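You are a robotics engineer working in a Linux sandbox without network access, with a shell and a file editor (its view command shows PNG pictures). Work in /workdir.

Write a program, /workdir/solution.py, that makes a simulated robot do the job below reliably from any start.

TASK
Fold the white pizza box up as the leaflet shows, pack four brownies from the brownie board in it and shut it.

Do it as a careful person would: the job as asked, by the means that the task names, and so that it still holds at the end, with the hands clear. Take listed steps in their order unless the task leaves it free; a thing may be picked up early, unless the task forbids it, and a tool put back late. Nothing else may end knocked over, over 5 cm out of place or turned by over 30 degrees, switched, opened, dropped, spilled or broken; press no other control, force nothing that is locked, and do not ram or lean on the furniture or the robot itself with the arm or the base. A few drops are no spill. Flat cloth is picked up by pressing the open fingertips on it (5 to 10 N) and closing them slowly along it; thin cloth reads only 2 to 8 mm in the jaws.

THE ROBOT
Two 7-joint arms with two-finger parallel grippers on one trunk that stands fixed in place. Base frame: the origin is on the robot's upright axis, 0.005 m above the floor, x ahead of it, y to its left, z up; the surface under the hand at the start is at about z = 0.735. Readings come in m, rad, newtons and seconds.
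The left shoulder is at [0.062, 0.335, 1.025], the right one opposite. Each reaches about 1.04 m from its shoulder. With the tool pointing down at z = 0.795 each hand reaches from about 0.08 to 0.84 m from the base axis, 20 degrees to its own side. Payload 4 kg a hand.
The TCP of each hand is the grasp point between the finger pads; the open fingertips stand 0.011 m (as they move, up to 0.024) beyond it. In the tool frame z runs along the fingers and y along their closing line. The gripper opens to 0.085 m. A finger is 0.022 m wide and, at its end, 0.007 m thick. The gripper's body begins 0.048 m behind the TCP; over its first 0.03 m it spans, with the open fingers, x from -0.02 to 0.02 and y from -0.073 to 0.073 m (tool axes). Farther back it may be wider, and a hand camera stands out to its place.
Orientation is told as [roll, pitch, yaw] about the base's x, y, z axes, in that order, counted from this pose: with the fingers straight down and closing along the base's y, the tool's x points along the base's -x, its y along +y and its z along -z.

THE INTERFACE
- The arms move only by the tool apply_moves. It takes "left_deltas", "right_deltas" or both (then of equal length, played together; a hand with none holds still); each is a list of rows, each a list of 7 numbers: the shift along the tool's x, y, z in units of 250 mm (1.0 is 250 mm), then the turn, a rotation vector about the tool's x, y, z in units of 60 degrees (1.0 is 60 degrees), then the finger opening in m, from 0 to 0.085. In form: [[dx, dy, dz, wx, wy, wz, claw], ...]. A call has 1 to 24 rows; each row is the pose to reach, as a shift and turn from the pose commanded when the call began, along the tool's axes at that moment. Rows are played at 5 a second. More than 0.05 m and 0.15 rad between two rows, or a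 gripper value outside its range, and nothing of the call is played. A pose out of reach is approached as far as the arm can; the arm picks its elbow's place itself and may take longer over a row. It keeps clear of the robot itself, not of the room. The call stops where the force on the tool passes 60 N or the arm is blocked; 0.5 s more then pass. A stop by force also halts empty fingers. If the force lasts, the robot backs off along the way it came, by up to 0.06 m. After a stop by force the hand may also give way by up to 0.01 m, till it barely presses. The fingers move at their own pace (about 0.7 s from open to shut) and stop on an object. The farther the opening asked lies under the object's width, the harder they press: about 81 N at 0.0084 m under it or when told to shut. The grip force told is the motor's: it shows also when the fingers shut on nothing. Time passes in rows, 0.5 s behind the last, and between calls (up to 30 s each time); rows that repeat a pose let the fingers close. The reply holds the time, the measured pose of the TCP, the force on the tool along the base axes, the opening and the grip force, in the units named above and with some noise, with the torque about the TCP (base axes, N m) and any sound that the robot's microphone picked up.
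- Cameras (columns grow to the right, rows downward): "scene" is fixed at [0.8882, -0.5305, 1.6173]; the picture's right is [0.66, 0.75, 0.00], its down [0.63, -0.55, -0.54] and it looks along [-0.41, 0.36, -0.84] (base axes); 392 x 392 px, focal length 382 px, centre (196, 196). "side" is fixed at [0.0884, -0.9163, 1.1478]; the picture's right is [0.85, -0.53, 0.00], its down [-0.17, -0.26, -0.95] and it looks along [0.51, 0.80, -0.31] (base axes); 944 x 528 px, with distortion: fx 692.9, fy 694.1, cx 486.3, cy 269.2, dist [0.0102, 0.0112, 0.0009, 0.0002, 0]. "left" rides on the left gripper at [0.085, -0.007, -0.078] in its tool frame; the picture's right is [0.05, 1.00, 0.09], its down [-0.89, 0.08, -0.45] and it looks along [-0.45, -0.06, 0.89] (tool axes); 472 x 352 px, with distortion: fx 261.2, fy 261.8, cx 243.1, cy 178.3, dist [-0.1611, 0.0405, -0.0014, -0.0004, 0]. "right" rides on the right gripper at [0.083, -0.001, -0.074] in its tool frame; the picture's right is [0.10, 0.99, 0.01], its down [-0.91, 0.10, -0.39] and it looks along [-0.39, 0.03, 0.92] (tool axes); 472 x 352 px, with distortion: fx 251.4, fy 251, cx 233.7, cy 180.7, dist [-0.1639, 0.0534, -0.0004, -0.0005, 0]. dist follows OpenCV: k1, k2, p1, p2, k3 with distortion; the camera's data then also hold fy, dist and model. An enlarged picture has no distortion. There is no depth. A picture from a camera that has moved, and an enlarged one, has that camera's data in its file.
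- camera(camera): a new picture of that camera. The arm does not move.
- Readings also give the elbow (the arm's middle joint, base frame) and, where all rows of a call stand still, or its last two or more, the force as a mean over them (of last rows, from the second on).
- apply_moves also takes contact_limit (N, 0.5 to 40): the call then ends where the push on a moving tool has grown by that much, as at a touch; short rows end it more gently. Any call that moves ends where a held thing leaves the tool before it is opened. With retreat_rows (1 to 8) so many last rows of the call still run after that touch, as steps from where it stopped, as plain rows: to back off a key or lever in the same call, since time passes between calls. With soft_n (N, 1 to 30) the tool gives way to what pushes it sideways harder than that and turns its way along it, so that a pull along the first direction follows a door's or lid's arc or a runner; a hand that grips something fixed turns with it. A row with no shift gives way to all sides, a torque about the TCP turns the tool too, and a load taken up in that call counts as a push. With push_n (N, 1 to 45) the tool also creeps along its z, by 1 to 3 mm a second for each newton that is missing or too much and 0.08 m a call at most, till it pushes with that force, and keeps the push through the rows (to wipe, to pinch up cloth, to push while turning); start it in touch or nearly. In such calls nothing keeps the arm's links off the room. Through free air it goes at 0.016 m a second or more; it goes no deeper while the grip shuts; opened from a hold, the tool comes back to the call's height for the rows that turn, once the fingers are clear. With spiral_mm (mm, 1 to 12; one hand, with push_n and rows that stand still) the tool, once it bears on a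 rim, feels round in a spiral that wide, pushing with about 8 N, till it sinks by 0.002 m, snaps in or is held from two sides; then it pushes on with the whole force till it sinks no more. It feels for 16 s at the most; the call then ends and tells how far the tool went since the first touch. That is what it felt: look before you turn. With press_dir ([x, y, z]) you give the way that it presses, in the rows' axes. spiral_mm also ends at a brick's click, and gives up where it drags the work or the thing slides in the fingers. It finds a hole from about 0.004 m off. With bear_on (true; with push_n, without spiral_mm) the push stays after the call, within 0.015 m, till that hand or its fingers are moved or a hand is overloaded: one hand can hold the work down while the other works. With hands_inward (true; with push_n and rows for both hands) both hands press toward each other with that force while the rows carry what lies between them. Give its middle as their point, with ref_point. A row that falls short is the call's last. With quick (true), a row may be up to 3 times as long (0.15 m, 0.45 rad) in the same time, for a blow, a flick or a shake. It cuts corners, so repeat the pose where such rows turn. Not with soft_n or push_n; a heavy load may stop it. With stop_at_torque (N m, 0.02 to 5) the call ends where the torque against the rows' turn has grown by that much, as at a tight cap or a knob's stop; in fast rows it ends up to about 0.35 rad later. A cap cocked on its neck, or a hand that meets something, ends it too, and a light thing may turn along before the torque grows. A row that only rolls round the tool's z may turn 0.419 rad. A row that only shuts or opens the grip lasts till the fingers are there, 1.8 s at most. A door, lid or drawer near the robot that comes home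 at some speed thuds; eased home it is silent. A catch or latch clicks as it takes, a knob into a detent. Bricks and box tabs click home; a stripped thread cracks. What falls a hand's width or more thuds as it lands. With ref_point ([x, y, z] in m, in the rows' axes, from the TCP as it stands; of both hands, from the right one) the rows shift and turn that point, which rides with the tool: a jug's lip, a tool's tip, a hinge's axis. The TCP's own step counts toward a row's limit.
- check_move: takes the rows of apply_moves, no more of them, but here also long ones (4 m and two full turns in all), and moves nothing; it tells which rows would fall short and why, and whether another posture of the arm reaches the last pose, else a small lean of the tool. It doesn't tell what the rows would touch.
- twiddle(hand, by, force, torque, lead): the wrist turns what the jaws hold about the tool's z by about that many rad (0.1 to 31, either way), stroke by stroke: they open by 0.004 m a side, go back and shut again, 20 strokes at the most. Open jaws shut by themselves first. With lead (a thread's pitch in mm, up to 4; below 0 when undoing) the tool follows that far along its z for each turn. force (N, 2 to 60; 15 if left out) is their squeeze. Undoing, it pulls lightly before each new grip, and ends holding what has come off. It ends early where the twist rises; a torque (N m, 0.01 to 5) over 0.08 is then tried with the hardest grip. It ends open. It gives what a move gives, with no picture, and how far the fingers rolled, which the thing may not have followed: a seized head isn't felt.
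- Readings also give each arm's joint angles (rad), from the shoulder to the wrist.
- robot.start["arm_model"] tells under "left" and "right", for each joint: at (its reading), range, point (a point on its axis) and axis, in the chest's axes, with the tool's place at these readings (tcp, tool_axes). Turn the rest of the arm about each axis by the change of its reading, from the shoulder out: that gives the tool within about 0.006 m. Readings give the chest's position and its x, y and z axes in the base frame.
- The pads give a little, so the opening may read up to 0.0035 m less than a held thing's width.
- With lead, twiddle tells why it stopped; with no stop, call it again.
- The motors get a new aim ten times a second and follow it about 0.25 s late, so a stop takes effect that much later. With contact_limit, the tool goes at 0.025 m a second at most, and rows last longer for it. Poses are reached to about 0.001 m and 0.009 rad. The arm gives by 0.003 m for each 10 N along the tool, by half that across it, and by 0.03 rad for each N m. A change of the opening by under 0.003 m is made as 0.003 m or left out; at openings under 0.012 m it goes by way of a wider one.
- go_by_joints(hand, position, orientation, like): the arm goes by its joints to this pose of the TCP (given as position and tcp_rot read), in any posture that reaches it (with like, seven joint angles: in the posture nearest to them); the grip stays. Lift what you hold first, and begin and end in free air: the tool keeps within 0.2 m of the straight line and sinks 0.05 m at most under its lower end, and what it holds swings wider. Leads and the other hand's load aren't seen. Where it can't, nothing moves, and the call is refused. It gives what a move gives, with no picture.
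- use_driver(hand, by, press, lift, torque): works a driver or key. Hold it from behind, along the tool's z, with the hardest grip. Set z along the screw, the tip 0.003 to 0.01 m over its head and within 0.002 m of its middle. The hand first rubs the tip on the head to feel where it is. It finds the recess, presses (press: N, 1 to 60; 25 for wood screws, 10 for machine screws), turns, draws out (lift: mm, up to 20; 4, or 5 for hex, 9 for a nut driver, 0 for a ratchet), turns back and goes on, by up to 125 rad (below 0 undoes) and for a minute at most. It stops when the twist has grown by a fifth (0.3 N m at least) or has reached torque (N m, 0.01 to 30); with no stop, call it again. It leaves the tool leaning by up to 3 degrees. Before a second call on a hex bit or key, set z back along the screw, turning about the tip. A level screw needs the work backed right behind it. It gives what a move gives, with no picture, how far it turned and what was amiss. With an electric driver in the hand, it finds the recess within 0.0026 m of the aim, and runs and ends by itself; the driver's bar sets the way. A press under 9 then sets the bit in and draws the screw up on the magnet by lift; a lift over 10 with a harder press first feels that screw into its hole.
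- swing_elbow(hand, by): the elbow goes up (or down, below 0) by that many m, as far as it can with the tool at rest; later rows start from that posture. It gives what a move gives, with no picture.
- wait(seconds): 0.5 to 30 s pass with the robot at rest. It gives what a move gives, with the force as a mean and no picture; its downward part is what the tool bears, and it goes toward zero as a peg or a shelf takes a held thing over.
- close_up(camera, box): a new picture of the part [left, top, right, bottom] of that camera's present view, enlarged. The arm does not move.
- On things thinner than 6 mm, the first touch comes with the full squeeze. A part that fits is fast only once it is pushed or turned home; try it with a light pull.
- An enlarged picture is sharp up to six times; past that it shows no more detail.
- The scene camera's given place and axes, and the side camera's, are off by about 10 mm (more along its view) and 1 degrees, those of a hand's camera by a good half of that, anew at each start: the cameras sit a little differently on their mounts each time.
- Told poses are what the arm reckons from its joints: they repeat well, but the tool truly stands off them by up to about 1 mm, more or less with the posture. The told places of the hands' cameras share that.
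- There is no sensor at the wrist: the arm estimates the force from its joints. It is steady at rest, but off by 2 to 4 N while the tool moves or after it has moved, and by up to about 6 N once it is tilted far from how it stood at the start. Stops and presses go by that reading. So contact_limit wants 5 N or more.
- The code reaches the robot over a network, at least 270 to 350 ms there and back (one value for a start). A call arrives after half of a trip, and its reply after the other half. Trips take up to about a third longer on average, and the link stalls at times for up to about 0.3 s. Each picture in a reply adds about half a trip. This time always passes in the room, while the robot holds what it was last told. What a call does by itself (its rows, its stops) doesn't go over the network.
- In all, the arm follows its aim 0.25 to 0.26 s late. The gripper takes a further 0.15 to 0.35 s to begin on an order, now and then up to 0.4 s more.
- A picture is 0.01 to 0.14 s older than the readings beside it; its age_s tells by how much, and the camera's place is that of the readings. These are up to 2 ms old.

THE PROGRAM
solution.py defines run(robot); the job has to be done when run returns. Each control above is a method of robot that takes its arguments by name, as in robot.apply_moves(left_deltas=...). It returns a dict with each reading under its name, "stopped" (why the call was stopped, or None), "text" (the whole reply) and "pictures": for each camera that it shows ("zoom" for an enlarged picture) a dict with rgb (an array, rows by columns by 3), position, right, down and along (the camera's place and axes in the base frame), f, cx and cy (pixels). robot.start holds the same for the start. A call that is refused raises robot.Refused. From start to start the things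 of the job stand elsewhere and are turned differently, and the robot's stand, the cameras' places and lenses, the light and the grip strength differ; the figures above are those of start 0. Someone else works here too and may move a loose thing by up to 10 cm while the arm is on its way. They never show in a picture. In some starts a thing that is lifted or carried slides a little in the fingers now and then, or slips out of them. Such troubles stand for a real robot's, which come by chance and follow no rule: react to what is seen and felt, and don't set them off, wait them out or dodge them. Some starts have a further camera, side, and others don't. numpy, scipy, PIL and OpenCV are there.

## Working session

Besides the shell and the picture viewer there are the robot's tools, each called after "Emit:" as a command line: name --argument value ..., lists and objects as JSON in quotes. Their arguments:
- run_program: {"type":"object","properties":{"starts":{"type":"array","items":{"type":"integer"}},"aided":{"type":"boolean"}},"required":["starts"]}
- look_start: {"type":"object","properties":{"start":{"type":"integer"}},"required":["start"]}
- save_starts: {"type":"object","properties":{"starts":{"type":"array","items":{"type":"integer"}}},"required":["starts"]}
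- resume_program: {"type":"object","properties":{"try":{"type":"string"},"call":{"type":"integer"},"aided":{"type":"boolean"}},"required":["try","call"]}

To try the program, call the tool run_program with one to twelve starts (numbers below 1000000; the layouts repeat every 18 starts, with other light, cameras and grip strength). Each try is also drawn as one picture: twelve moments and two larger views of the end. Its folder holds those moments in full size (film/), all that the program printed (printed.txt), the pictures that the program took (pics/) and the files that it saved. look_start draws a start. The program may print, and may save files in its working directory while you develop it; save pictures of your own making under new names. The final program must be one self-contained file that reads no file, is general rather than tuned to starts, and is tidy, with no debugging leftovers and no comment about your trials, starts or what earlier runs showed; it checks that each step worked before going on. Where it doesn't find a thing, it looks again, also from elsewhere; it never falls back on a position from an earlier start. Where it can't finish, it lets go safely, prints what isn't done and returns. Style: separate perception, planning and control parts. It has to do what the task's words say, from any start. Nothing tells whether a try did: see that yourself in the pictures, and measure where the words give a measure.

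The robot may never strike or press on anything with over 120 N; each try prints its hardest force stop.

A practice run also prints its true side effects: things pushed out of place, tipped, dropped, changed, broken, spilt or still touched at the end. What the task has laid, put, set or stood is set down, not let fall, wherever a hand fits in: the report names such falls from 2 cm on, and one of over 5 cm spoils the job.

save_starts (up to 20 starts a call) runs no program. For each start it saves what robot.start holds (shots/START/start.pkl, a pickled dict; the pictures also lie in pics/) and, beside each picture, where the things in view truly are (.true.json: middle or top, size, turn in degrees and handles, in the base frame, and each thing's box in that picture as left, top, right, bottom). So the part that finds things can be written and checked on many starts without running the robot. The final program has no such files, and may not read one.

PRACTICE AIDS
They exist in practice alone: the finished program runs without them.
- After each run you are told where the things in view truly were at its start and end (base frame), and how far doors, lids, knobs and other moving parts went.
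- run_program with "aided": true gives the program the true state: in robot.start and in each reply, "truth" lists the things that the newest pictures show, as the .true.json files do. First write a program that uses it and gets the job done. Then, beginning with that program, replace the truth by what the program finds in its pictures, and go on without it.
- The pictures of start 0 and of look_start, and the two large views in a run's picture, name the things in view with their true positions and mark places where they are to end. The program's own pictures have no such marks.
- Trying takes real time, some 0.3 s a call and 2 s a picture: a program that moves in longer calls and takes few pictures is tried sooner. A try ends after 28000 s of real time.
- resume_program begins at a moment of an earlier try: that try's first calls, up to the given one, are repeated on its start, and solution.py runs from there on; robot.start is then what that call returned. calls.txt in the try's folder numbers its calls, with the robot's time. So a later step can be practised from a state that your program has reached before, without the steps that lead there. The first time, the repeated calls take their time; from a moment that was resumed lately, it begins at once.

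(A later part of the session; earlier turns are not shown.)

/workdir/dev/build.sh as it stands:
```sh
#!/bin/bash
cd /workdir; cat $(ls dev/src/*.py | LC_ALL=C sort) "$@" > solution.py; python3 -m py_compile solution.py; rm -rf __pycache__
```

View /workdir/runs/168_start113/film.png

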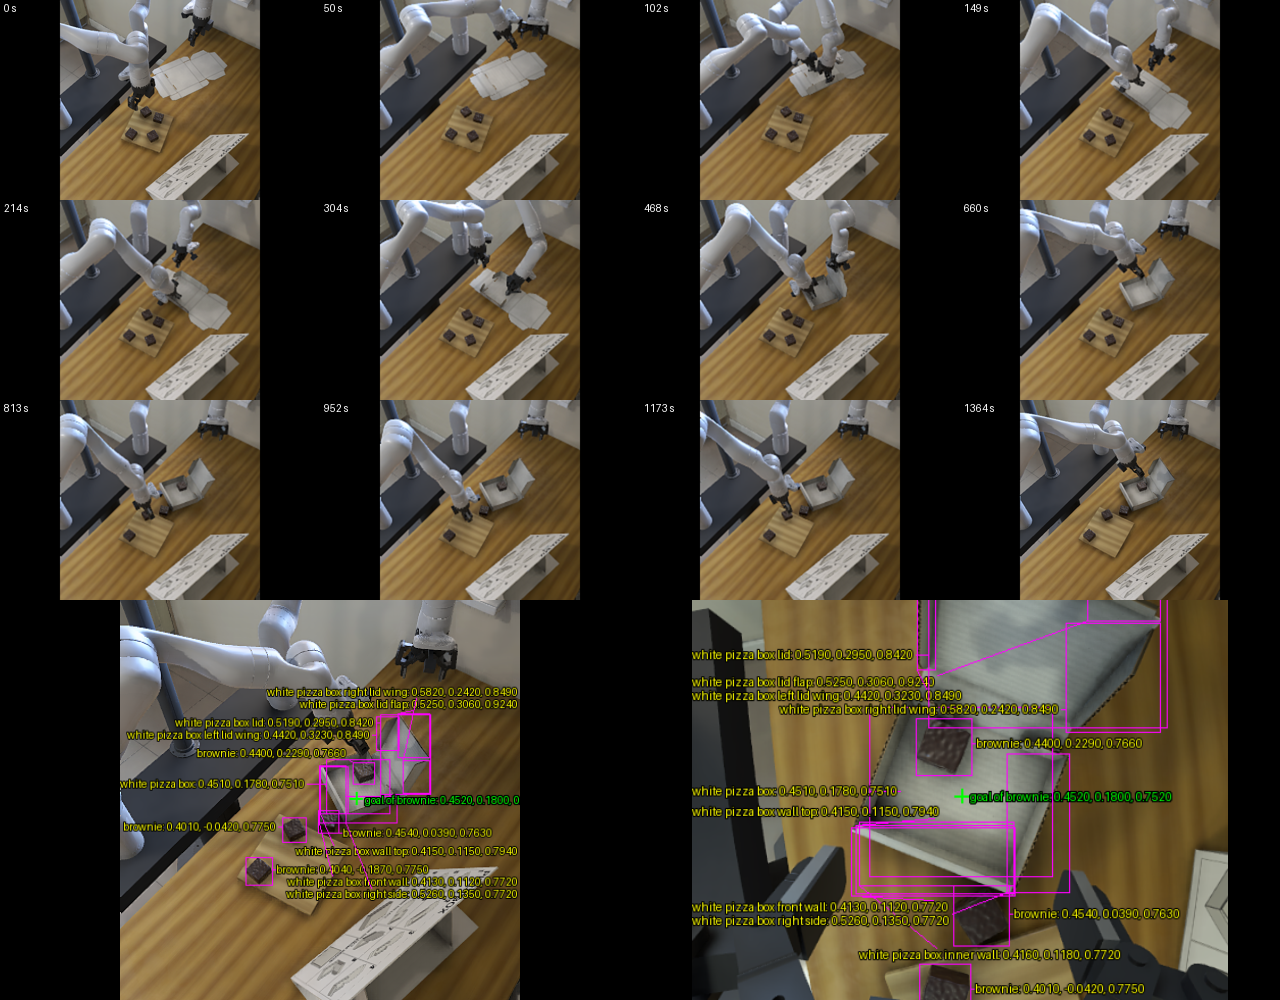

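View /workdir/runs/168_start117/film.png

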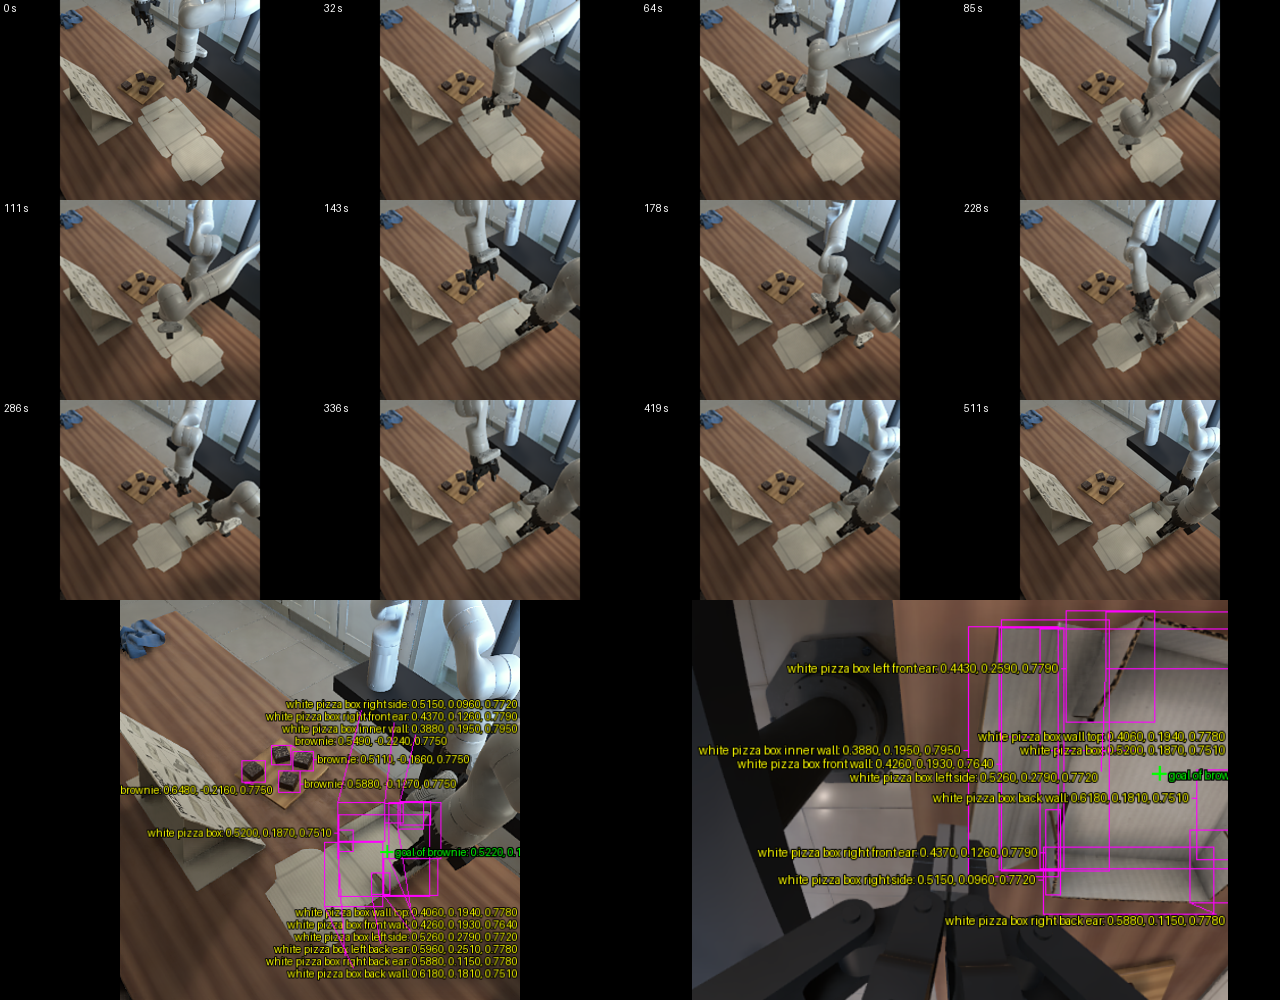

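```bash
cd /workdir; cp solution.py dev/final_168.py; cat dev/src/1b_things.py; cat dev/run_a.py; dev/build.sh dev/dbg.py dev/run_a.py; wc -l solution.py
```

```text
Block = namedtuple("Block", "place size")


def dark_spots(view, low, high, height):
    """Middles of brownie-sized dark patches on this level, the clearest first."""
    chart = Chart(np.array(low[:2]) - 45, np.array(high[:2]) + 45, height, 2.0)
    red, shown = chart.read(view, view.rgb[..., 0])
    red = cv2.blur(red, (3, 3))
    core = ndimage.maximum_filter(cv2.blur(np.where(shown, red, np.float32(255)), (9, 9)), 7)
    ring = [np.roll(red * shown, (round(22 * sind(a)), round(22 * cosd(a))), (0, 1)) for a in range(0, 360, 20)]
    contrast = cv2.GaussianBlur(np.log((np.percentile(ring, 40, axis=0) + 5) / (core + 5)), (0, 0), 2)
    peaks = (contrast == ndimage.maximum_filter(contrast, 31)) & (contrast > 0.3)
    return chart.points[peaks][np.argsort(-contrast[peaks])]


def fit_block(views, foot, height, sizes, play):
    """The square block whose edges show best, standing within `play` of `foot`."""
    cell = sizes[0] / 90
    steps = np.arange(-sizes[1] / 2 - play, sizes[1] / 2 + play, cell)
    band = np.linspace(-0.4, 0.4, 15) * sizes[0]

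    def edge_strength(frame):
        strength = 0
        for view, level in itertools.product(views, (0, height)):
            pixels = view.project(frame.at(np.concatenate(np.meshgrid(steps, band, level), axis=-1)))
            colours = np.array([sample(view.rgb[..., k], pixels) for k in range(3)])
            slopes = ndimage.gaussian_filter1d(colours - 0.6 * colours[2], 1.3, order=1) * view.shows(pixels)
            in_sight = (level > 0) | (np.sign(steps) * (frame.local(view.eye)[0] - steps) > 0)
            strength = strength + np.linalg.norm(np.median(slopes, axis=1), axis=0) * in_sight
        return np.sqrt(strength)

    def best_at(frame):
        strengths = np.array([edge_strength(frame), edge_strength(frame.sub(0, 0, yaw=90))])
        pairs = [strengths[:, :-span] + strengths[:, span:] for span in range(90, int(sizes[1] / cell))]
        pair = max(pairs, key=lambda both: both.max(axis=1).sum())
        size = (len(steps) - pair.shape[1]) * cell
        return pair.max(axis=1).sum(), Block(frame.sub(*(steps[pair.argmax(axis=1)] + size / 2)), size)

    block = Block(Frame(foot), 0)
    for turns in (range(0, 90, 3), range(-4, 5)):
        block = max((best_at(block.place.sub(0, 0, yaw=by)) for by in turns), key=lambda found: found[0])[1]
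    return block


def beyond_block(block, points):
    """Level distances of the points from a block, below zero within it."""
    beyond = np.abs(block.place.local(points)[..., :2]) - block.size / 2
    return np.linalg.norm(np.maximum(beyond, 0), axis=-1) + np.minimum(beyond.max(axis=-1), 0)


def within(outline, points):
    """Which of the points, in the outline's own frame, lie inside it."""
    low = outline[:, :2].min(axis=0) - 2
    columns, rows = (outline[:, :2].max(axis=0) - low + 3).astype(int)
    mask = cv2.fillPoly(np.zeros((rows, columns), np.float32), [np.round(outline[:, :2] - low).astype(np.int32)], 1)
    return sample(mask, points[..., :2] - low) > 0.5


def table_edge(points, votes, headings):
    """The line that cuts off the most cells that aren't wood, as a frame with x pointing onto the table."""
    best = (np.inf, None)
    for angle in headings:
        depths = Frame(yaw=angle).local(points)[:, 0]
        order = np.argsort(depths)
        cut_off = np.cumsum(votes[order])
        if cut_off.min() < best[0]:
            best = (cut_off.min(), Frame(points[order[cut_off.argmin()]], angle))
    return best[1]


class Table:
    """A map of the table top: where it ends, and how far it is to the things that stand on it."""

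    def __init__(self, views, blank):
        self.chart = chart = Chart((100, -700), (1100, 800), blank.origin[2], 5.0)
        card = within(BLANK_OUTLINE, blank.local(chart.points))
        near_card = ndimage.binary_dilation(card, iterations=3)
        around = ndimage.binary_dilation(near_card, iterations=12) & ~near_card
        wood, pale = np.zeros(card.shape), np.zeros(card.shape)
        for hand in HANDS:
            warmth, shown = map(np.array, zip(*(chart.read(view, view.warmth) for view in views if view.name == hand)))
            if (shown & card).sum() > 100:
                warm = warmth > (np.median(warmth[shown & card]) + np.median(warmth[shown & around])) / 2
                wood += (shown & warm).sum(axis=0)
                pale += (shown & ~warm & ~near_card).sum(axis=0)
        votes = np.sign(wood - pale)
        near, left = chart.points[..., 0] < 520, chart.points[..., 1] > 450
        front = table_edge(chart.points[near], votes[near], range(-20, 21))
        self.edges = [front, table_edge(chart.points[left], votes[left], [front.yaw - 90])]
        far = (chart.points[..., 0] > 650) & (chart.points[..., 1] < 150) & ~near_card
        covered = ((pale > 0) | far) & (wood == 0) & (self.from_edge(chart.points) > 30)
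        parts, _ = ndimage.label(ndimage.binary_opening(covered, np.ones((3, 3))))
        stand = (parts > 0) & (np.bincount(parts.ravel())[parts] * chart.cell ** 2 > 12000)
        stand[:, -1] = True
        self.to_stand = chart.cell * ndimage.distance_transform_edt(~stand)
        self.board = None

    def from_edge(self, points):
        return np.min([edge.local(points)[..., 0] for edge in self.edges], axis=0)

    def clearance(self, points):
        """Distances to the leaflet's stand, the board with its brownies and what juts over the table's left end."""
        height = points[..., 2] - self.chart.height
        stand = np.hypot(sample(self.to_stand, self.chart.cells(points)), np.maximum(height - STAND_HEIGHT, 0))
        board = np.maximum(beyond_block(self.board, points), height - BOARD_HEIGHT - BROWNIE_HEIGHT)
        return np.min([stand, board, self.edges[1].local(points)[..., 0] - np.clip(height, 0, 80)], axis=0)


def top_patch(view, image, place, half=12):
    """The image's values where a brownie at this place has its top."""
    steps = np.linspace(-half, half, 9)
    return sample(image, view.project(place.at([(x, y, BROWNIE_HEIGHT) for x in steps for y in steps])))


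def stands_out(view, place):
    """Whether a brownie's top at this place is both darker and less warm than the wood round it, as no shadow is."""
    ring = view.project(place.at([(50 * cosd(a), 50 * sind(a), BROWNIE_HEIGHT) for a in range(0, 360, 10)]))
    ring = ring[view.shows(ring)]
    return len(ring) > 0 and all(
        np.percentile(sample(image, ring), 65) - np.median(top_patch(view, image, place)) > least
        for image, least in ((np.log(view.rgb[..., 0] + 6), 0.35), (view.warmth, 0.08)))


def covers_place(view, place):
    """Whether a brownie shows in all quarters of this place: darker than wood, or less brown where it glares."""
    red = view.rgb[..., 0]
    signs = [(red, 5), (red - 0.8 * view.rgb[..., 2], 55)]
    return all(sum(np.percentile(top_patch(view, image, place.sub(11 * x, 11 * y), 8), rank)
                   / max(np.median(image[view.clear > 0]), 20) for image, rank in signs) < 1.7
               for x in BOTH for y in BOTH)


def without_dark_things(view):
    masked, red = copy.copy(view), cv2.blur(view.rgb[..., 0], (3, 3))
    broad = ndimage.minimum_filter(ndimage.maximum_filter(red, 11), 21)
    masked.clear = view.clear * (broad > 0.55 * ndimage.maximum_filter(broad, 61))
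    return masked


def find_board(views, table):
    """The board, looked for under the brownies."""
    top = table.chart.height + BOARD_HEIGHT + BROWNIE_HEIGHT
    spots = np.array([spot[:2] for view in views for spot in dark_spots(view, view.eye - 230, view.eye + 230, top)
                      if table.from_edge(spot) > 25 and stands_out(view, Frame(spot - BROWNIE_HEIGHT * UP))])
    if len(spots) < 4:
        raise Failure("the brownies aren't found")
    gaps = cdist(spots, spots)
    spots = spots[gaps[gaps.sum(axis=1).argmin()] < BOARD_SIZES[1]]
    middle = (spots.min(axis=0) + spots.max(axis=0)) / 2
    overhead = sorted(views, key=lambda view: np.linalg.norm(view.eye[:2] - middle))[:2]
    return fit_block([without_dark_things(view) for view in overhead], (*middle, table.chart.height),
                     BOARD_HEIGHT, BOARD_SIZES, 25)


def tray_block(box):
    return Block(box, np.array([2 * SIDE_X + CARD, 2 * END_Y + CARD]))


def over_tray(box, point):
    return beyond_block(tray_block(box), point) < 0


def loose_brownies(view, table, box):
    """The brownies on the board and on the table that a picture shows from nearly above."""
    level = table.chart.height
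    feet = [(spot[0], spot[1], level + BOARD_HEIGHT * (beyond_block(table.board, spot) < 0))
            for spot in dark_spots(view, view.eye - 130, view.eye + 130, level + BOARD_HEIGHT / 2 + BROWNIE_HEIGHT)
            if table.from_edge(spot) > 25 and not over_tray(box, spot)]
    blocks = [fit_block([view], foot, BROWNIE_HEIGHT, BROWNIE_SIZES, 14) for foot in feet]
    return [block for block in blocks if stands_out(view, block.place)]


def slip_between(before, after, place):
    """How far a brownie, first seen at this place, has stayed behind the hand whose camera took both pictures."""
    points = place.at([(x, y, BROWNIE_HEIGHT) for x in range(-14, 15) for y in range(-10, 45)])

    def pattern(view, shift):
        return np.log(sample(view.grey, view.project(points + shift)) + 6)

    rise = after.eye - before.eye
    return min(np.arange(0, rise[2] + 1, 0.5),
               key=lambda slip: np.std(pattern(before, 0) - pattern(after, rise - slip * UP)))


class TrayView(namedtuple("TrayView", "view box")):
    """A picture of the open box from above. Against one of the empty box, it tells brownies from shadows."""

    def brightness(self, spot):
        view, box = self
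        patch = top_patch(view, view.blue, box.sub(spot[0], spot[1], CARD))
        return (np.percentile(patch, 70) + 5) / (np.percentile(top_patch(view, view.blue, box, 80), 90) + 5)

    def holds(self, spot, empty):
        return self.brightness(spot) < 0.6 * empty.brightness(spot)

    def brownies(self, empty):
        view, box = self
        spots = dark_spots(view, box.origin - 110, box.origin + 110, box.origin[2] + CARD + BROWNIE_HEIGHT)
        blocks = [fit_block([view], spot - BROWNIE_HEIGHT * UP, BROWNIE_HEIGHT, BROWNIE_SIZES, 14)
                  for spot in spots if over_tray(box, spot)]
        return [block for block in blocks if self.holds(box.local(block.place.origin), empty)]

_init=Job.__init__
def init(s,r): _init(s,r); JOB[0]=s
Job.__init__=init
_run=run
def run(robot):
    try: _run(Counted(robot))
    except Exception as e:
        print('CRASH',e); log(traceback.format_exc()[-900:])
    log('END',' '.join('%s=%d'%kv for kv in sorted(SEEN.items())))
2004 solution.py
```

Emit:
run_program --starts '[113,117]' --aided true

```text
start 113: the program ran to its end; ended at 1399 s after 758 calls; force stops 0; side effects: none; picture: runs/169_start113/film.png
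truly, at the start (base frame, m): white pizza box middle [0.391, 0.291, 0.751], turned -24.0 degrees; brownie middle [0.406, -0.175, 0.775], turned -176.0 degrees; white pizza box inside top [0.391, 0.293, 0.752], turned -24.0 degrees; brownie middle [0.46, -0.02, 0.775], turned -162.0 degrees; brownie middle [0.385, -0.031, 0.775], turned -108.0 degrees; brownie middle [0.5, -0.121, 0.775], turned -112.0 degrees; brownie board middle [0.446, -0.091, 0.755], turned 107.0 degrees; white pizza box right side middle [0.49, 0.247, 0.751], turned to 0.0 degrees (shut 90.0, open 0.0); white pizza box right back ear middle [0.529, 0.337, 0.751], turned to 0.0 degrees (shut 90.0, open 0.0); white pizza box back wall middle [0.43, 0.381, 0.751], turned to -0.0 degrees (shut 90.0, open 0.0); white pizza box right front ear middle [0.449, 0.156, 0.751], turned to -0.0 degrees (shut 90.0, open 0.0); white pizza box front wall middle [0.351, 0.201, 0.751], turned to -0.0 degrees (shut 90.0, open 0.0); white pizza box wall top middle [0.341, 0.178, 0.751], turned to -0.0 degrees (shut 90.0, open 0.0); box leaflet middle [0.77, -0.159, 0.882], turned -104.0 degrees; white pizza box right lid wing middle [0.559, 0.429, 0.751], turned to 0.0 degrees (shut 90.0, open 0.0); white pizza box left side middle [0.292, 0.335, 0.751], turned to 0.0 degrees (shut 90.0, open 0.0)
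truly, at the end (base frame, m): white pizza box middle [0.451, 0.179, 0.751], turned -30.0 degrees; brownie middle [0.438, 0.229, 0.766], turned -120.0 degrees; white pizza box inside top [0.451, 0.18, 0.752], turned -30.0 degrees; brownie middle [0.499, 0.195, 0.766], turned 149.0 degrees; brownie middle [0.474, 0.032, 0.763], turned -174.0 degrees; brownie middle [0.402, 0.023, 0.763], turned -66.0 degrees; white pizza box lid flap middle [0.524, 0.306, 0.925], turned to 49.8 degrees (shut 90.0, open 0.0); white pizza box left lid wing middle [0.441, 0.323, 0.85], turned to 93.8 degrees (shut 90.0, open 0.0); white pizza box wall top middle [0.414, 0.115, 0.794], turned to 89.8 degrees (shut 90.0, open 0.0); white pizza box lid middle [0.518, 0.295, 0.843], turned to 38.7 degrees (shut 90.0, open 0.0); white pizza box inner wall middle [0.416, 0.119, 0.772], turned to 89.2 degrees (shut 90.0, open 0.0); white pizza box front wall middle [0.412, 0.113, 0.772], turned to 89.3 degrees (shut 90.0, open 0.0); white pizza box right lid wing middle [0.581, 0.241, 0.85], turned to 92.5 degrees (shut 90.0, open 0.0); white pizza box right front ear middle [0.465, 0.086, 0.772], turned to 89.5 degrees (shut 90.0, open 0.0); white pizza box left front ear middle [0.362, 0.146, 0.772], turned to 89.5 degrees (shut 90.0, open 0.0); white pizza box right side middle [0.526, 0.135, 0.772], turned to 89.3 degrees (shut 90.0, open 0.0)
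truly, parts that move: white pizza box right side turns from 90 (shut) to 0 (open) degrees: 0 at the start, 0 to 134.7 on the way, 89.3 at the end; white pizza box right back ear turns from 90 (shut) to 0 (open) degrees: 0 at the start, -1 to 171.8 on the way, 92 at the end; white pizza box back wall turns from 90 (shut) to 0 (open) degrees: -0 at the start, -0.4 to 83.5 on the way, 33.7 at the end; white pizza box right front ear turns from 90 (shut) to 0 (open) degrees: -0 at the start, -1 to 141.6 on the way, 89.5 at the end; white pizza box front wall turns from 90 (shut) to 0 (open) degrees: -0 at the start, -0 to 92 on the way, 89.3 at the end; white pizza box wall top turns from 90 (shut) to 0 (open) degrees: -0 at the start, -0 to 98.7 on the way, 89.8 at the end; white pizza box right lid wing turns from 90 (shut) to 0 (open) degrees: 0 at the start, 0 to 172 on the way, 92.5 at the end; white pizza box left side turns from 90 (shut) to 0 (open) degrees: 0 at the start, 0 to 138 on the way, 89.3 at the end
Trying again: the brownie slips in the fingers.
Trying again: a finger meets something beside the brownie.
Trying again: a finger meets something beside the brownie.
Trying again: a finger meets something beside the brownie.
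Trying again: a finger meets something beside the brownie.
Trying again: a finger meets something beside the brownie.
Trying again: a finger meets something beside the brownie.
Trying again: a finger meets something beside the brownie.
Trying again: a finger meets something beside the brownie.
Trying again: a finger meets something beside the brownie.
Trying again: a finger meets something beside the brownie.
Trying again: a finger meets something beside the brownie.
Trying again: a finger meets something beside the brownie.
Trying again: a finger meets something beside the brownie.
Trying again: a finger meets something beside the brownie.
Trying again: a finger meets something beside the brownie.
Trying again: a finger meets something beside the brownie.
Trying again: a finger meets something beside the brownie.
Trying again: a finger meets something beside the brownie.
Trying again: a finger meets something beside the brownie.
Stopped: not all four brownies are in the box. Not done: packing the brownies, shutting the box.

start 117: the program ran to its end; ended at 1139 s after 553 calls; force stops 0; side effects: none; picture: runs/169_start117/film.png
truly, at the start (base frame, m): white pizza box middle [0.597, 0.124, 0.751], turned -3.0 degrees; brownie middle [0.549, -0.224, 0.775], turned 73.0 degrees; white pizza box inside top [0.597, 0.126, 0.753], turned -3.0 degrees; brownie middle [0.648, -0.216, 0.775], turned -81.0 degrees; brownie middle [0.511, -0.166, 0.775], turned -146.0 degrees; brownie middle [0.588, -0.127, 0.775], turned 32.0 degrees; white pizza box left side middle [0.489, 0.131, 0.751], turned to 0.0 degrees (shut 90.0, open 0.0); white pizza box left front ear middle [0.484, 0.03, 0.751], turned to -0.0 degrees (shut 90.0, open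 0.0); white pizza box front wall middle [0.592, 0.026, 0.751], turned to -0.0 degrees (shut 90.0, open 0.0); white pizza box wall top middle [0.59, 0.001, 0.751], turned to -0.0 degrees (shut 90.0, open 0.0); white pizza box inner wall middle [0.589, -0.023, 0.751], turned to 0.0 degrees (shut 90.0, open 0.0); white pizza box left back ear middle [0.495, 0.228, 0.751], turned to 0.0 degrees (shut 90.0, open 0.0); white pizza box back wall middle [0.603, 0.222, 0.751], turned to -0.0 degrees (shut 90.0, open 0.0); white pizza box right side middle [0.705, 0.118, 0.751], turned to 0.0 degrees (shut 90.0, open 0.0); white pizza box right front ear middle [0.699, 0.018, 0.751], turned to -0.0 degrees (shut 90.0, open 0.0); brownie board middle [0.575, -0.18, 0.756], turned 104.0 degrees
truly, at the end (base frame, m): white pizza box middle [0.469, 0.202, 0.751], turned -20.0 degrees; brownie middle [0.449, 0.246, 0.766], turned -111.0 degrees; white pizza box inside top [0.47, 0.203, 0.753], turned -20.0 degrees; brownie middle [0.514, 0.219, 0.766], turned 69.0 degrees; brownie middle [0.429, 0.191, 0.766], turned 159.0 degrees; brownie middle [0.494, 0.166, 0.766], turned 69.0 degrees; white pizza box left back ear middle [0.436, 0.292, 0.773], turned to 89.4 degrees (shut 90.0, open 0.0); white pizza box back wall middle [0.496, 0.275, 0.773], turned to 87.2 degrees (shut 90.0, open 0.0); brownie board middle [0.575, -0.18, 0.756], turned 104.0 degrees; white pizza box lid middle [0.472, 0.209, 0.791], turned to 95.4 degrees (shut 90.0, open 0.0); white pizza box right back ear middle [0.553, 0.249, 0.773], turned to 89.4 degrees (shut 90.0, open 0.0); white pizza box left lid wing middle [0.394, 0.235, 0.774], turned to 91.1 degrees (shut 90.0, open 0.0); white pizza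 box left side middle [0.388, 0.232, 0.773], turned to 89.6 degrees (shut 90.0, open 0.0); white pizza box right lid wing middle [0.547, 0.178, 0.774], turned to 91.7 degrees (shut 90.0, open 0.0); white pizza box right side middle [0.55, 0.172, 0.773], turned to 89.6 degrees (shut 90.0, open 0.0); white pizza box wall top middle [0.444, 0.133, 0.794], turned to 88.9 degrees (shut 90.0, open 0.0)
truly, parts that move: white pizza box left side turns from 90 (shut) to 0 (open) degrees: 0 at the start, 0 to 134.4 on the way, 89.6 at the end; white pizza box left front ear turns from 90 (shut) to 0 (open) degrees: -0 at the start, -0.5 to 139.8 on the way, 89.5 at the end; white pizza box front wall turns from 90 (shut) to 0 (open) degrees: -0 at the start, -0 to 93.4 on the way, 89.3 at the end; white pizza box wall top turns from 90 (shut) to 0 (open) degrees: -0 at the start, -0 to 96.4 on the way, 88.9 at the end; white pizza box inner wall turns from 90 (shut) to 0 (open) degrees: 0 at the start, 0 to 106 on the way, 90.2 at the end; white pizza box left back ear turns from 90 (shut) to 0 (open) degrees: 0 at the start, -0.4 to 171.8 on the way, 89.4 at the end; white pizza box back wall turns from 90 (shut) to 0 (open) degrees: -0 at the start, -0 to 87.3 on the way, 87.2 at the end; white pizza box right side turns from 90 (shut) to 0 (open) degrees: 0 at the start, 0 to 134.8 on the way, 89.6 at the end
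Trying again: a side wall doesn't stand.
Trying again: the brownie slips in the fingers.
Trying again: the brownie slips in the fingers.
Trying again: the brownie slips in the fingers.
Trying again: the lid isn't shut.
The box is folded, packed and shut.
```

```bash
cd /workdir; cat dev/dbg.py; cat dev/lg.py; grep -n "pack_one\|take\b\|FAIL\|Trying\|close_in" runs/169_start113/log.txt | head -40
```

```text
import pickle,sys,traceback
np.set_printoptions(suppress=True,precision=1,linewidth=200)
def things(r):
    t=r.get('truth') or []
    return t['things'] if isinstance(t,dict) else t
SEEN={}; SHOTS=[]; JOB=[None]; TRUE={}; NCALL=[0]
def log(*a):
    with open('log.txt','a') as f: print(*a,file=f)
def ang(r):
    o=[]
    for t in things(r):
        k=''.join(w[0] for w in t['name'][16:].split()).upper()
        if 'now' in t and abs(t['now']-SEEN.get(k,0))>=2.5: o.append(k+'=%d'%t['now']); SEEN[k]=t['now']
        if t['name']=='white pizza box': TRUE['box']=Frame(np.array(t['centre'])*1000-[0,0,1.5],t['yaw']); TRUE['tilt']=t['tilt']
    return ' '.join(sorted(o))
def err():
    j=JOB[0]
    if j.box is None or 'box' not in TRUE: return ''
    return 'e(%.1f %.1f %.1f %.1f)'%(*j.box.local(TRUE['box'].origin),wrap(TRUE['box'].yaw-j.box.yaw))+(' tilt%d'%TRUE['tilt'] if TRUE['tilt']>1 else '')
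def _look(self,camera):
    r=self.robot.camera(camera=camera); picture=r['pictures'][camera]
    hands={h:self.pose(h) for h in HANDS}
    f=sys._getframe(1); names=[]
    while f and len(names)<8: names.append(f.f_code.co_name); f=f.f_back
    pickle.dump(dict(name=camera,picture=picture,hands={h:tuple(p) for h,p in hands.items()},truth=things(r),mount=self.mounts[camera].copy(),time=self.reply['time'],who=names,marks=list(JOB[0].marks),box=getattr(JOB[0],'box',None) and (JOB[0].box.origin,JOB[0].box.yaw)),open('v%03d.pkl'%len(SHOTS),'wb'))
    SHOTS.append(1); self.reply=dict(self.reply,truth=r.get('truth'))
    return View(camera,picture,self.mounts[camera],hands)
Arms.look=_look
class Counted:
    def __init__(s,r): s.r=r; s.start=r.start; s.Refused=r.Refused
    def __getattr__(s,n):
        def call(**k):
            NCALL[0]+=1; r=getattr(s.r,n)(**k)
            notes=[l[:170] for l in r['text'].split('\n') if any(w in l for w in('stopped in','out of reach','leant'))]
            if notes or r.get('heard'): log('  ! c%d'%NCALL[0],*notes,r.get('heard') or '')
            return r
        return call
def traced(cls,name,extra=lambda s,*a,**k:''):
    f=getattr(cls,name)
    def g(s,*a,**k):
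        try: return f(s,*a,**k)
        finally:
            A=JOB[0].arms; x=ang(A.reply)
            try: log('c%d t%d v%d %s'%(NCALL[0],A.reply['time'],len(SHOTS),name),extra(s,*a,**k),err(),x)
            except Exception as e: log('c%d'%NCALL[0],name,'?',e)
    setattr(cls,name,g)
def ints(v): return ','.join('%d'%round(x) for x in v)
place=lambda s,*a,**k:ints([*s.box.origin,s.box.yaw])
BR=[]
def brownies():
    b=[t for t in things(JOB[0].arms.reply) if t['name']=='brownie']
    return b
def berr(k):
    b=brownies()
    if not b: return '?'
    t=min(b,key=lambda t:np.linalg.norm(np.array(t['centre'])*1000-k.place.origin))
    return '(%s y%d s%.1f/%d t%d)'%(ints(k.place.local(np.array(t['centre'])*1000)),wrap(t['yaw']-k.place.yaw,90),k.size,t['size'][0]*1000,t.get('tilt',0))
traced(Job,'survey',place); traced(Job,'slide_to_station',place)
import collections
LAST=collections.defaultdict(lambda:collections.deque([-9,-9],2))
def noted(name):
    f=globals()[name]
    def g(*a,**k): r=f(*a,**k); LAST[name].append(r); return r
    globals()[name]=g
for n in ('fit_shape','share_seen','ear_contrast','front_angles','lid_angles','slip_between','fit_block','side_angle'): noted(n)
traced(Job,'locate',lambda s,*a,**k:'%.2f'%LAST['fit_shape'][-1][1])
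traced(Job,'begin',lambda s,w:ints(s.arms.force(OTHER[w.hand]))+' gl%.2f'%LAST['share_seen'][-1])
for n,m,k in (('raise_side','side_angle',1),('fold_ears_of','ear_contrast',0),('see_front','front_angles',1),('front_stands','share_seen',1),('is_shut','share_seen',0)):
    traced(Job,n,lambda s,*a,m=m,k=k:np.round(list(LAST[m])[k:],2).ravel().tolist())
traced(Job,'close_in',lambda s,b:berr(b)+berr(LAST['fit_block'][-1]))
traced(Job,'see_lid',lambda s,*a:ints([*LAST['lid_angles'][-1][:3],*LAST['lid_angles'][-1][3].values()]))
traced(Job,'take',lambda s,p,z:'sq%.1f '%(z-s.arms.pose('right').opening)+berr(Block(p,z)))
traced(Job,'lift',lambda s,p,z:'%.1f g%.1f'%(LAST['slip_between'][-1],s.arms.reply['right_grip_force'])+berr(Block(p,s.arms.pose('right').opening)))
_gf=Arms.grip_force
def gf(s,h,n): s.gf=_gf(s,h,n); return s.gf
Arms.grip_force=gf
traced(Arms,'grip_force',lambda s,h,n:'%.1f'%s.gf+berr(Block(Frame(s.pose(h).tips-4*UP,heading(s.pose(h).axes[:,0])-90),s.pose(h).opening)))
traced(Arms,'play',lambda s,h,*a:'%s w%.1f g%d'%(h[0],s.pose(h).opening,s.reply[h+'_grip_force'])+(' z%d '%JOB[0].box.local(s.pose(h).tips)[2]+tab(JOB[0]) if sys._getframe(2).f_code.co_name in('seat_tabs','roll_front','pinch_front') else ''))
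_print=print
def print(*a,**k):
    _print(*a,**k)
    if 'file' not in k: log('PRINT c%d'%NCALL[0],*a)
def front(j,hand='right'):
    A=j.arms; d={}
    for t in things(A.reply):
        k=''.join(w[0] for w in t['name'][16:].split()).upper()
        if 'now' in t: d[k]=t['now']
    ang(A.reply); f=front_frame(j.box); p=A.pose(hand)
    e=[f.local(p.tips+s*p.axes[:,1]*p.opening/2) for s in BOTH]; e.sort(key=lambda v:v[0])
    return 'c%d in(%.0f %.0f) out(%.0f %.0f) F(%s) g%d FW%s WT%s IW%s E%s/%s S%s/%s'%(NCALL[0],e[0][0],e[0][2],e[1][0],e[1][2],ints((A.force(hand)@f.axes)[::2]),A.reply[hand+'_grip_force'],*[round(d.get(k,-99)) for k in ('FW','WT','IW','LFE','RFE','LS','RS')])
def each(j,strokes):
    for s in strokes:
        j.arms.move(s.step,right=s.poses); _print(front(j))
def true_angles(j,look='scene'):
    d={}
    for t in things(j.arms.robot.r.camera(camera=look) if look else j.arms.reply):
        k=''.join(w[0] for w in t['name'][16:].split()).upper()
        if 'now' in t: d[k]=round(t['now'])
    return d
def lidstate(j,keys=('BW','L','LF','LLW','RLW'),look=None):
    d=true_angles(j,look); A=j.arms; ang(A.reply)
    return ' '.join('%s%s'%(k,d.get(k,'?')) for k in keys)+' w%.1f F(%s) '%(A.pose('left').opening,ints(A.force('left')@j.box.axes))+err()
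def tab(j):
    A=j.arms; d={}
    for t in things(A.reply):
        k=''.join(w[0] for w in t['name'][16:].split()).upper()
        if 'now' in t: d[k]=t['now']
    a=np.cumsum([d.get(k,-99) for k in ('FW','WT','IW')]); L=np.array([43,6.5,43.9])
    f=front_frame(j.box)
    return '%.1f/%.1f/%.1f tab(%.2f %.2f) w%.1f F(%s) %s'%(*[d.get(k,-99) for k in ('FW','WT','IW')],L@cosd(a),1.5+L@sind(a),A.pose('right').opening,ints((A.force('right')@f.axes)[::2]),A.reply.get('heard') or '')
def rows(j,poses,step=3):
    for p in poses:
        j.arms.move(step,right=[p]*2); _print(tab(j))
import sys,re
# lg.py run_start from to [pattern]
L=open('/workdir/runs/%s/log.txt'%sys.argv[1].replace('_','_start')).read().split('\n')
a,b=int(sys.argv[2]),int(sys.argv[3]); pat=sys.argv[4] if len(sys.argv)>4 else ''
c=0;o=[];last=None
for l in L:
    m=re.search(r'\bc(\d+)',l); c=int(m.group(1)) if m else c
    if a<=c<=b and re.search(pat,l):
        l=re.sub(r' t\d+ v',' v',l,count=1); m=re.search(r'e\((\S+) (\S+) \S+ (\S+)\)',l)
        if m:
            e='e(%d %d %d)'%tuple(round(float(x)) for x in m.groups()); l=l.replace(m.group(0),e if e!=last else ''); last=e
        l=l.replace('the held thing left the tool; the commanded pose is now the measured one','left').replace(', approached as far as the arm can','').replace(' (1 is at the shoulder)','').replace('Trying again: ','').replace(', ',',')
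        o.append(re.sub(' +',' ',l.strip())[:170])
print(' | '.join(o))
79:c294 t663 v65 close_in (0,1,14 y-1 s45.6/48 t0)(1,0,14 y-1 s45.1/48 t0) e(0.6 0.4 0.6 0.3) 
80:c301 t675 v65 take sq3.1 (0,0,14 y0 s48.7/48 t0) e(0.6 0.4 0.6 0.3) 
82:PRINT c305 Trying again: the brownie slips in the fingers.
86:c318 t701 v72 close_in (1,0,14 y1 s46.0/48 t0)(0,-1,14 y0 s45.1/48 t0) e(0.6 0.5 0.6 0.3) 
87:c325 t713 v72 take sq3.9 (-1,1,14 y0 s48.7/48 t0) e(0.6 0.5 0.6 0.3) 
95:c350 t755 v80 close_in (0,0,14 y-4 s46.0/48 t0)(1,-1,14 y0 s44.6/48 t0) e(0.7 0.5 0.6 0.3) 
96:c357 t767 v80 take sq5.3 (1,1,14 y0 s48.2/48 t0) e(0.7 0.5 0.6 0.3) 
103:c378 t805 v88 close_in (1,0,14 y3 s46.9/48 t0)(1,-1,14 y0 s44.2/48 t0) e(0.6 0.4 0.6 0.3) 
105:c380 t809 v88 take sq-14.7 (1,1,14 y0 s49.1/48 t0) e(0.6 0.4 0.6 0.3) 
106:PRINT c380 Trying again: a finger meets something beside the brownie.
110:c397 t835 v95 close_in (1,-1,14 y3 s44.6/48 t0)(1,-1,14 y-1 s44.6/48 t0) e(0.6 0.3 0.6 0.3) 
112:c399 t840 v95 take sq-14.7 (1,1,14 y0 s49.1/48 t0) e(0.6 0.3 0.6 0.3) 
113:PRINT c399 Trying again: a finger meets something beside the brownie.
117:c420 t870 v103 close_in (-17,-2,14 y9 s45.1/48 t0)(1,-1,14 y-1 s44.6/48 t0) e(0.7 0.3 0.6 0.3) 
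119:c422 t875 v103 take sq-14.7 (1,1,14 y0 s49.1/48 t0) e(0.7 0.3 0.6 0.3) 
120:PRINT c422 Trying again: a finger meets something beside the brownie.
124:c443 t906 v111 close_in (-17,-2,14 y8 s46.5/48 t0)(1,-1,14 y0 s44.6/48 t0) e(0.6 0.6 0.6 0.3) 
126:c445 t912 v111 take sq-14.7 (1,1,14 y0 s49.1/48 t0) e(0.6 0.6 0.6 0.3) 
127:PRINT c445 Trying again: a finger meets something beside the brownie.
131:c462 t937 v118 close_in (0,-1,14 y3 s45.1/48 t0)(1,-1,14 y-1 s44.2/48 t0) e(0.6 0.4 0.6 0.4) 
133:c464 t942 v118 take sq-14.7 (1,1,14 y0 s49.1/48 t0) e(0.6 0.4 0.6 0.4) 
134:PRINT c464 Trying again: a finger meets something beside the brownie.
138:c481 t968 v125 close_in (0,-1,14 y3 s45.6/48 t0)(1,-1,14 y0 s44.2/48 t0) e(0.4 0.3 0.6 0.3) 
140:c483 t973 v125 take sq-14.7 (1,1,14 y0 s49.1/48 t0) e(0.4 0.3 0.6 0.3) 
141:PRINT c483 Trying again: a finger meets something beside the brownie.
145:c498 t995 v131 close_in (1,0,14 y2 s46.5/48 t0)(1,-1,14 y0 s44.2/48 t0) e(0.6 0.6 0.6 0.3) 
147:c500 t999 v131 take sq-15.1 (1,1,14 y0 s48.7/48 t0) e(0.6 0.6 0.6 0.3) 
148:PRINT c500 Trying again: a finger meets something beside the brownie.
152:c521 t1030 v139 close_in (-6,-14,14 y12 s53.3/48 t0)(2,-1,14 y-2 s44.2/48 t0) e(0.5 0.3 0.6 0.3) 
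154:c523 t1035 v139 take sq-14.7 (1,2,14 y-1 s49.1/48 t0) e(0.5 0.3 0.6 0.3) 
155:PRINT c523 Trying again: a finger meets something beside the brownie.
159:c544 t1066 v147 close_in (-6,0,14 y16 s52.8/48 t0)(1,0,14 y1 s44.6/48 t0) e(0.8 0.6 0.6 0.3) 
161:c546 t1071 v147 take sq-14.7 (0,1,14 y1 s49.1/48 t0) e(0.8 0.6 0.6 0.3) 
162:PRINT c546 Trying again: a finger meets something beside the brownie.
166:c561 t1092 v153 close_in (0,-1,14 y3 s45.1/48 t0)(1,-1,14 y-1 s44.2/48 t0) e(0.8 0.4 0.6 0.3) 
168:c563 t1097 v153 take sq-15.1 (1,1,14 y0 s49.1/48 t0) e(0.8 0.4 0.6 0.3) 
169:PRINT c563 Trying again: a finger meets something beside the brownie.
173:c584 t1129 v161 close_in (-6,-15,14 y16 s51.9/48 t0)(1,0,14 y0 s44.2/48 t0) e(0.6 0.3 0.6 0.3) 
175:c586 t1133 v161 take sq-15.1 (0,1,14 y0 s49.1/48 t0) e(0.6 0.3 0.6 0.3) 
176:PRINT c586 Trying again: a finger meets something beside the brownie.
```

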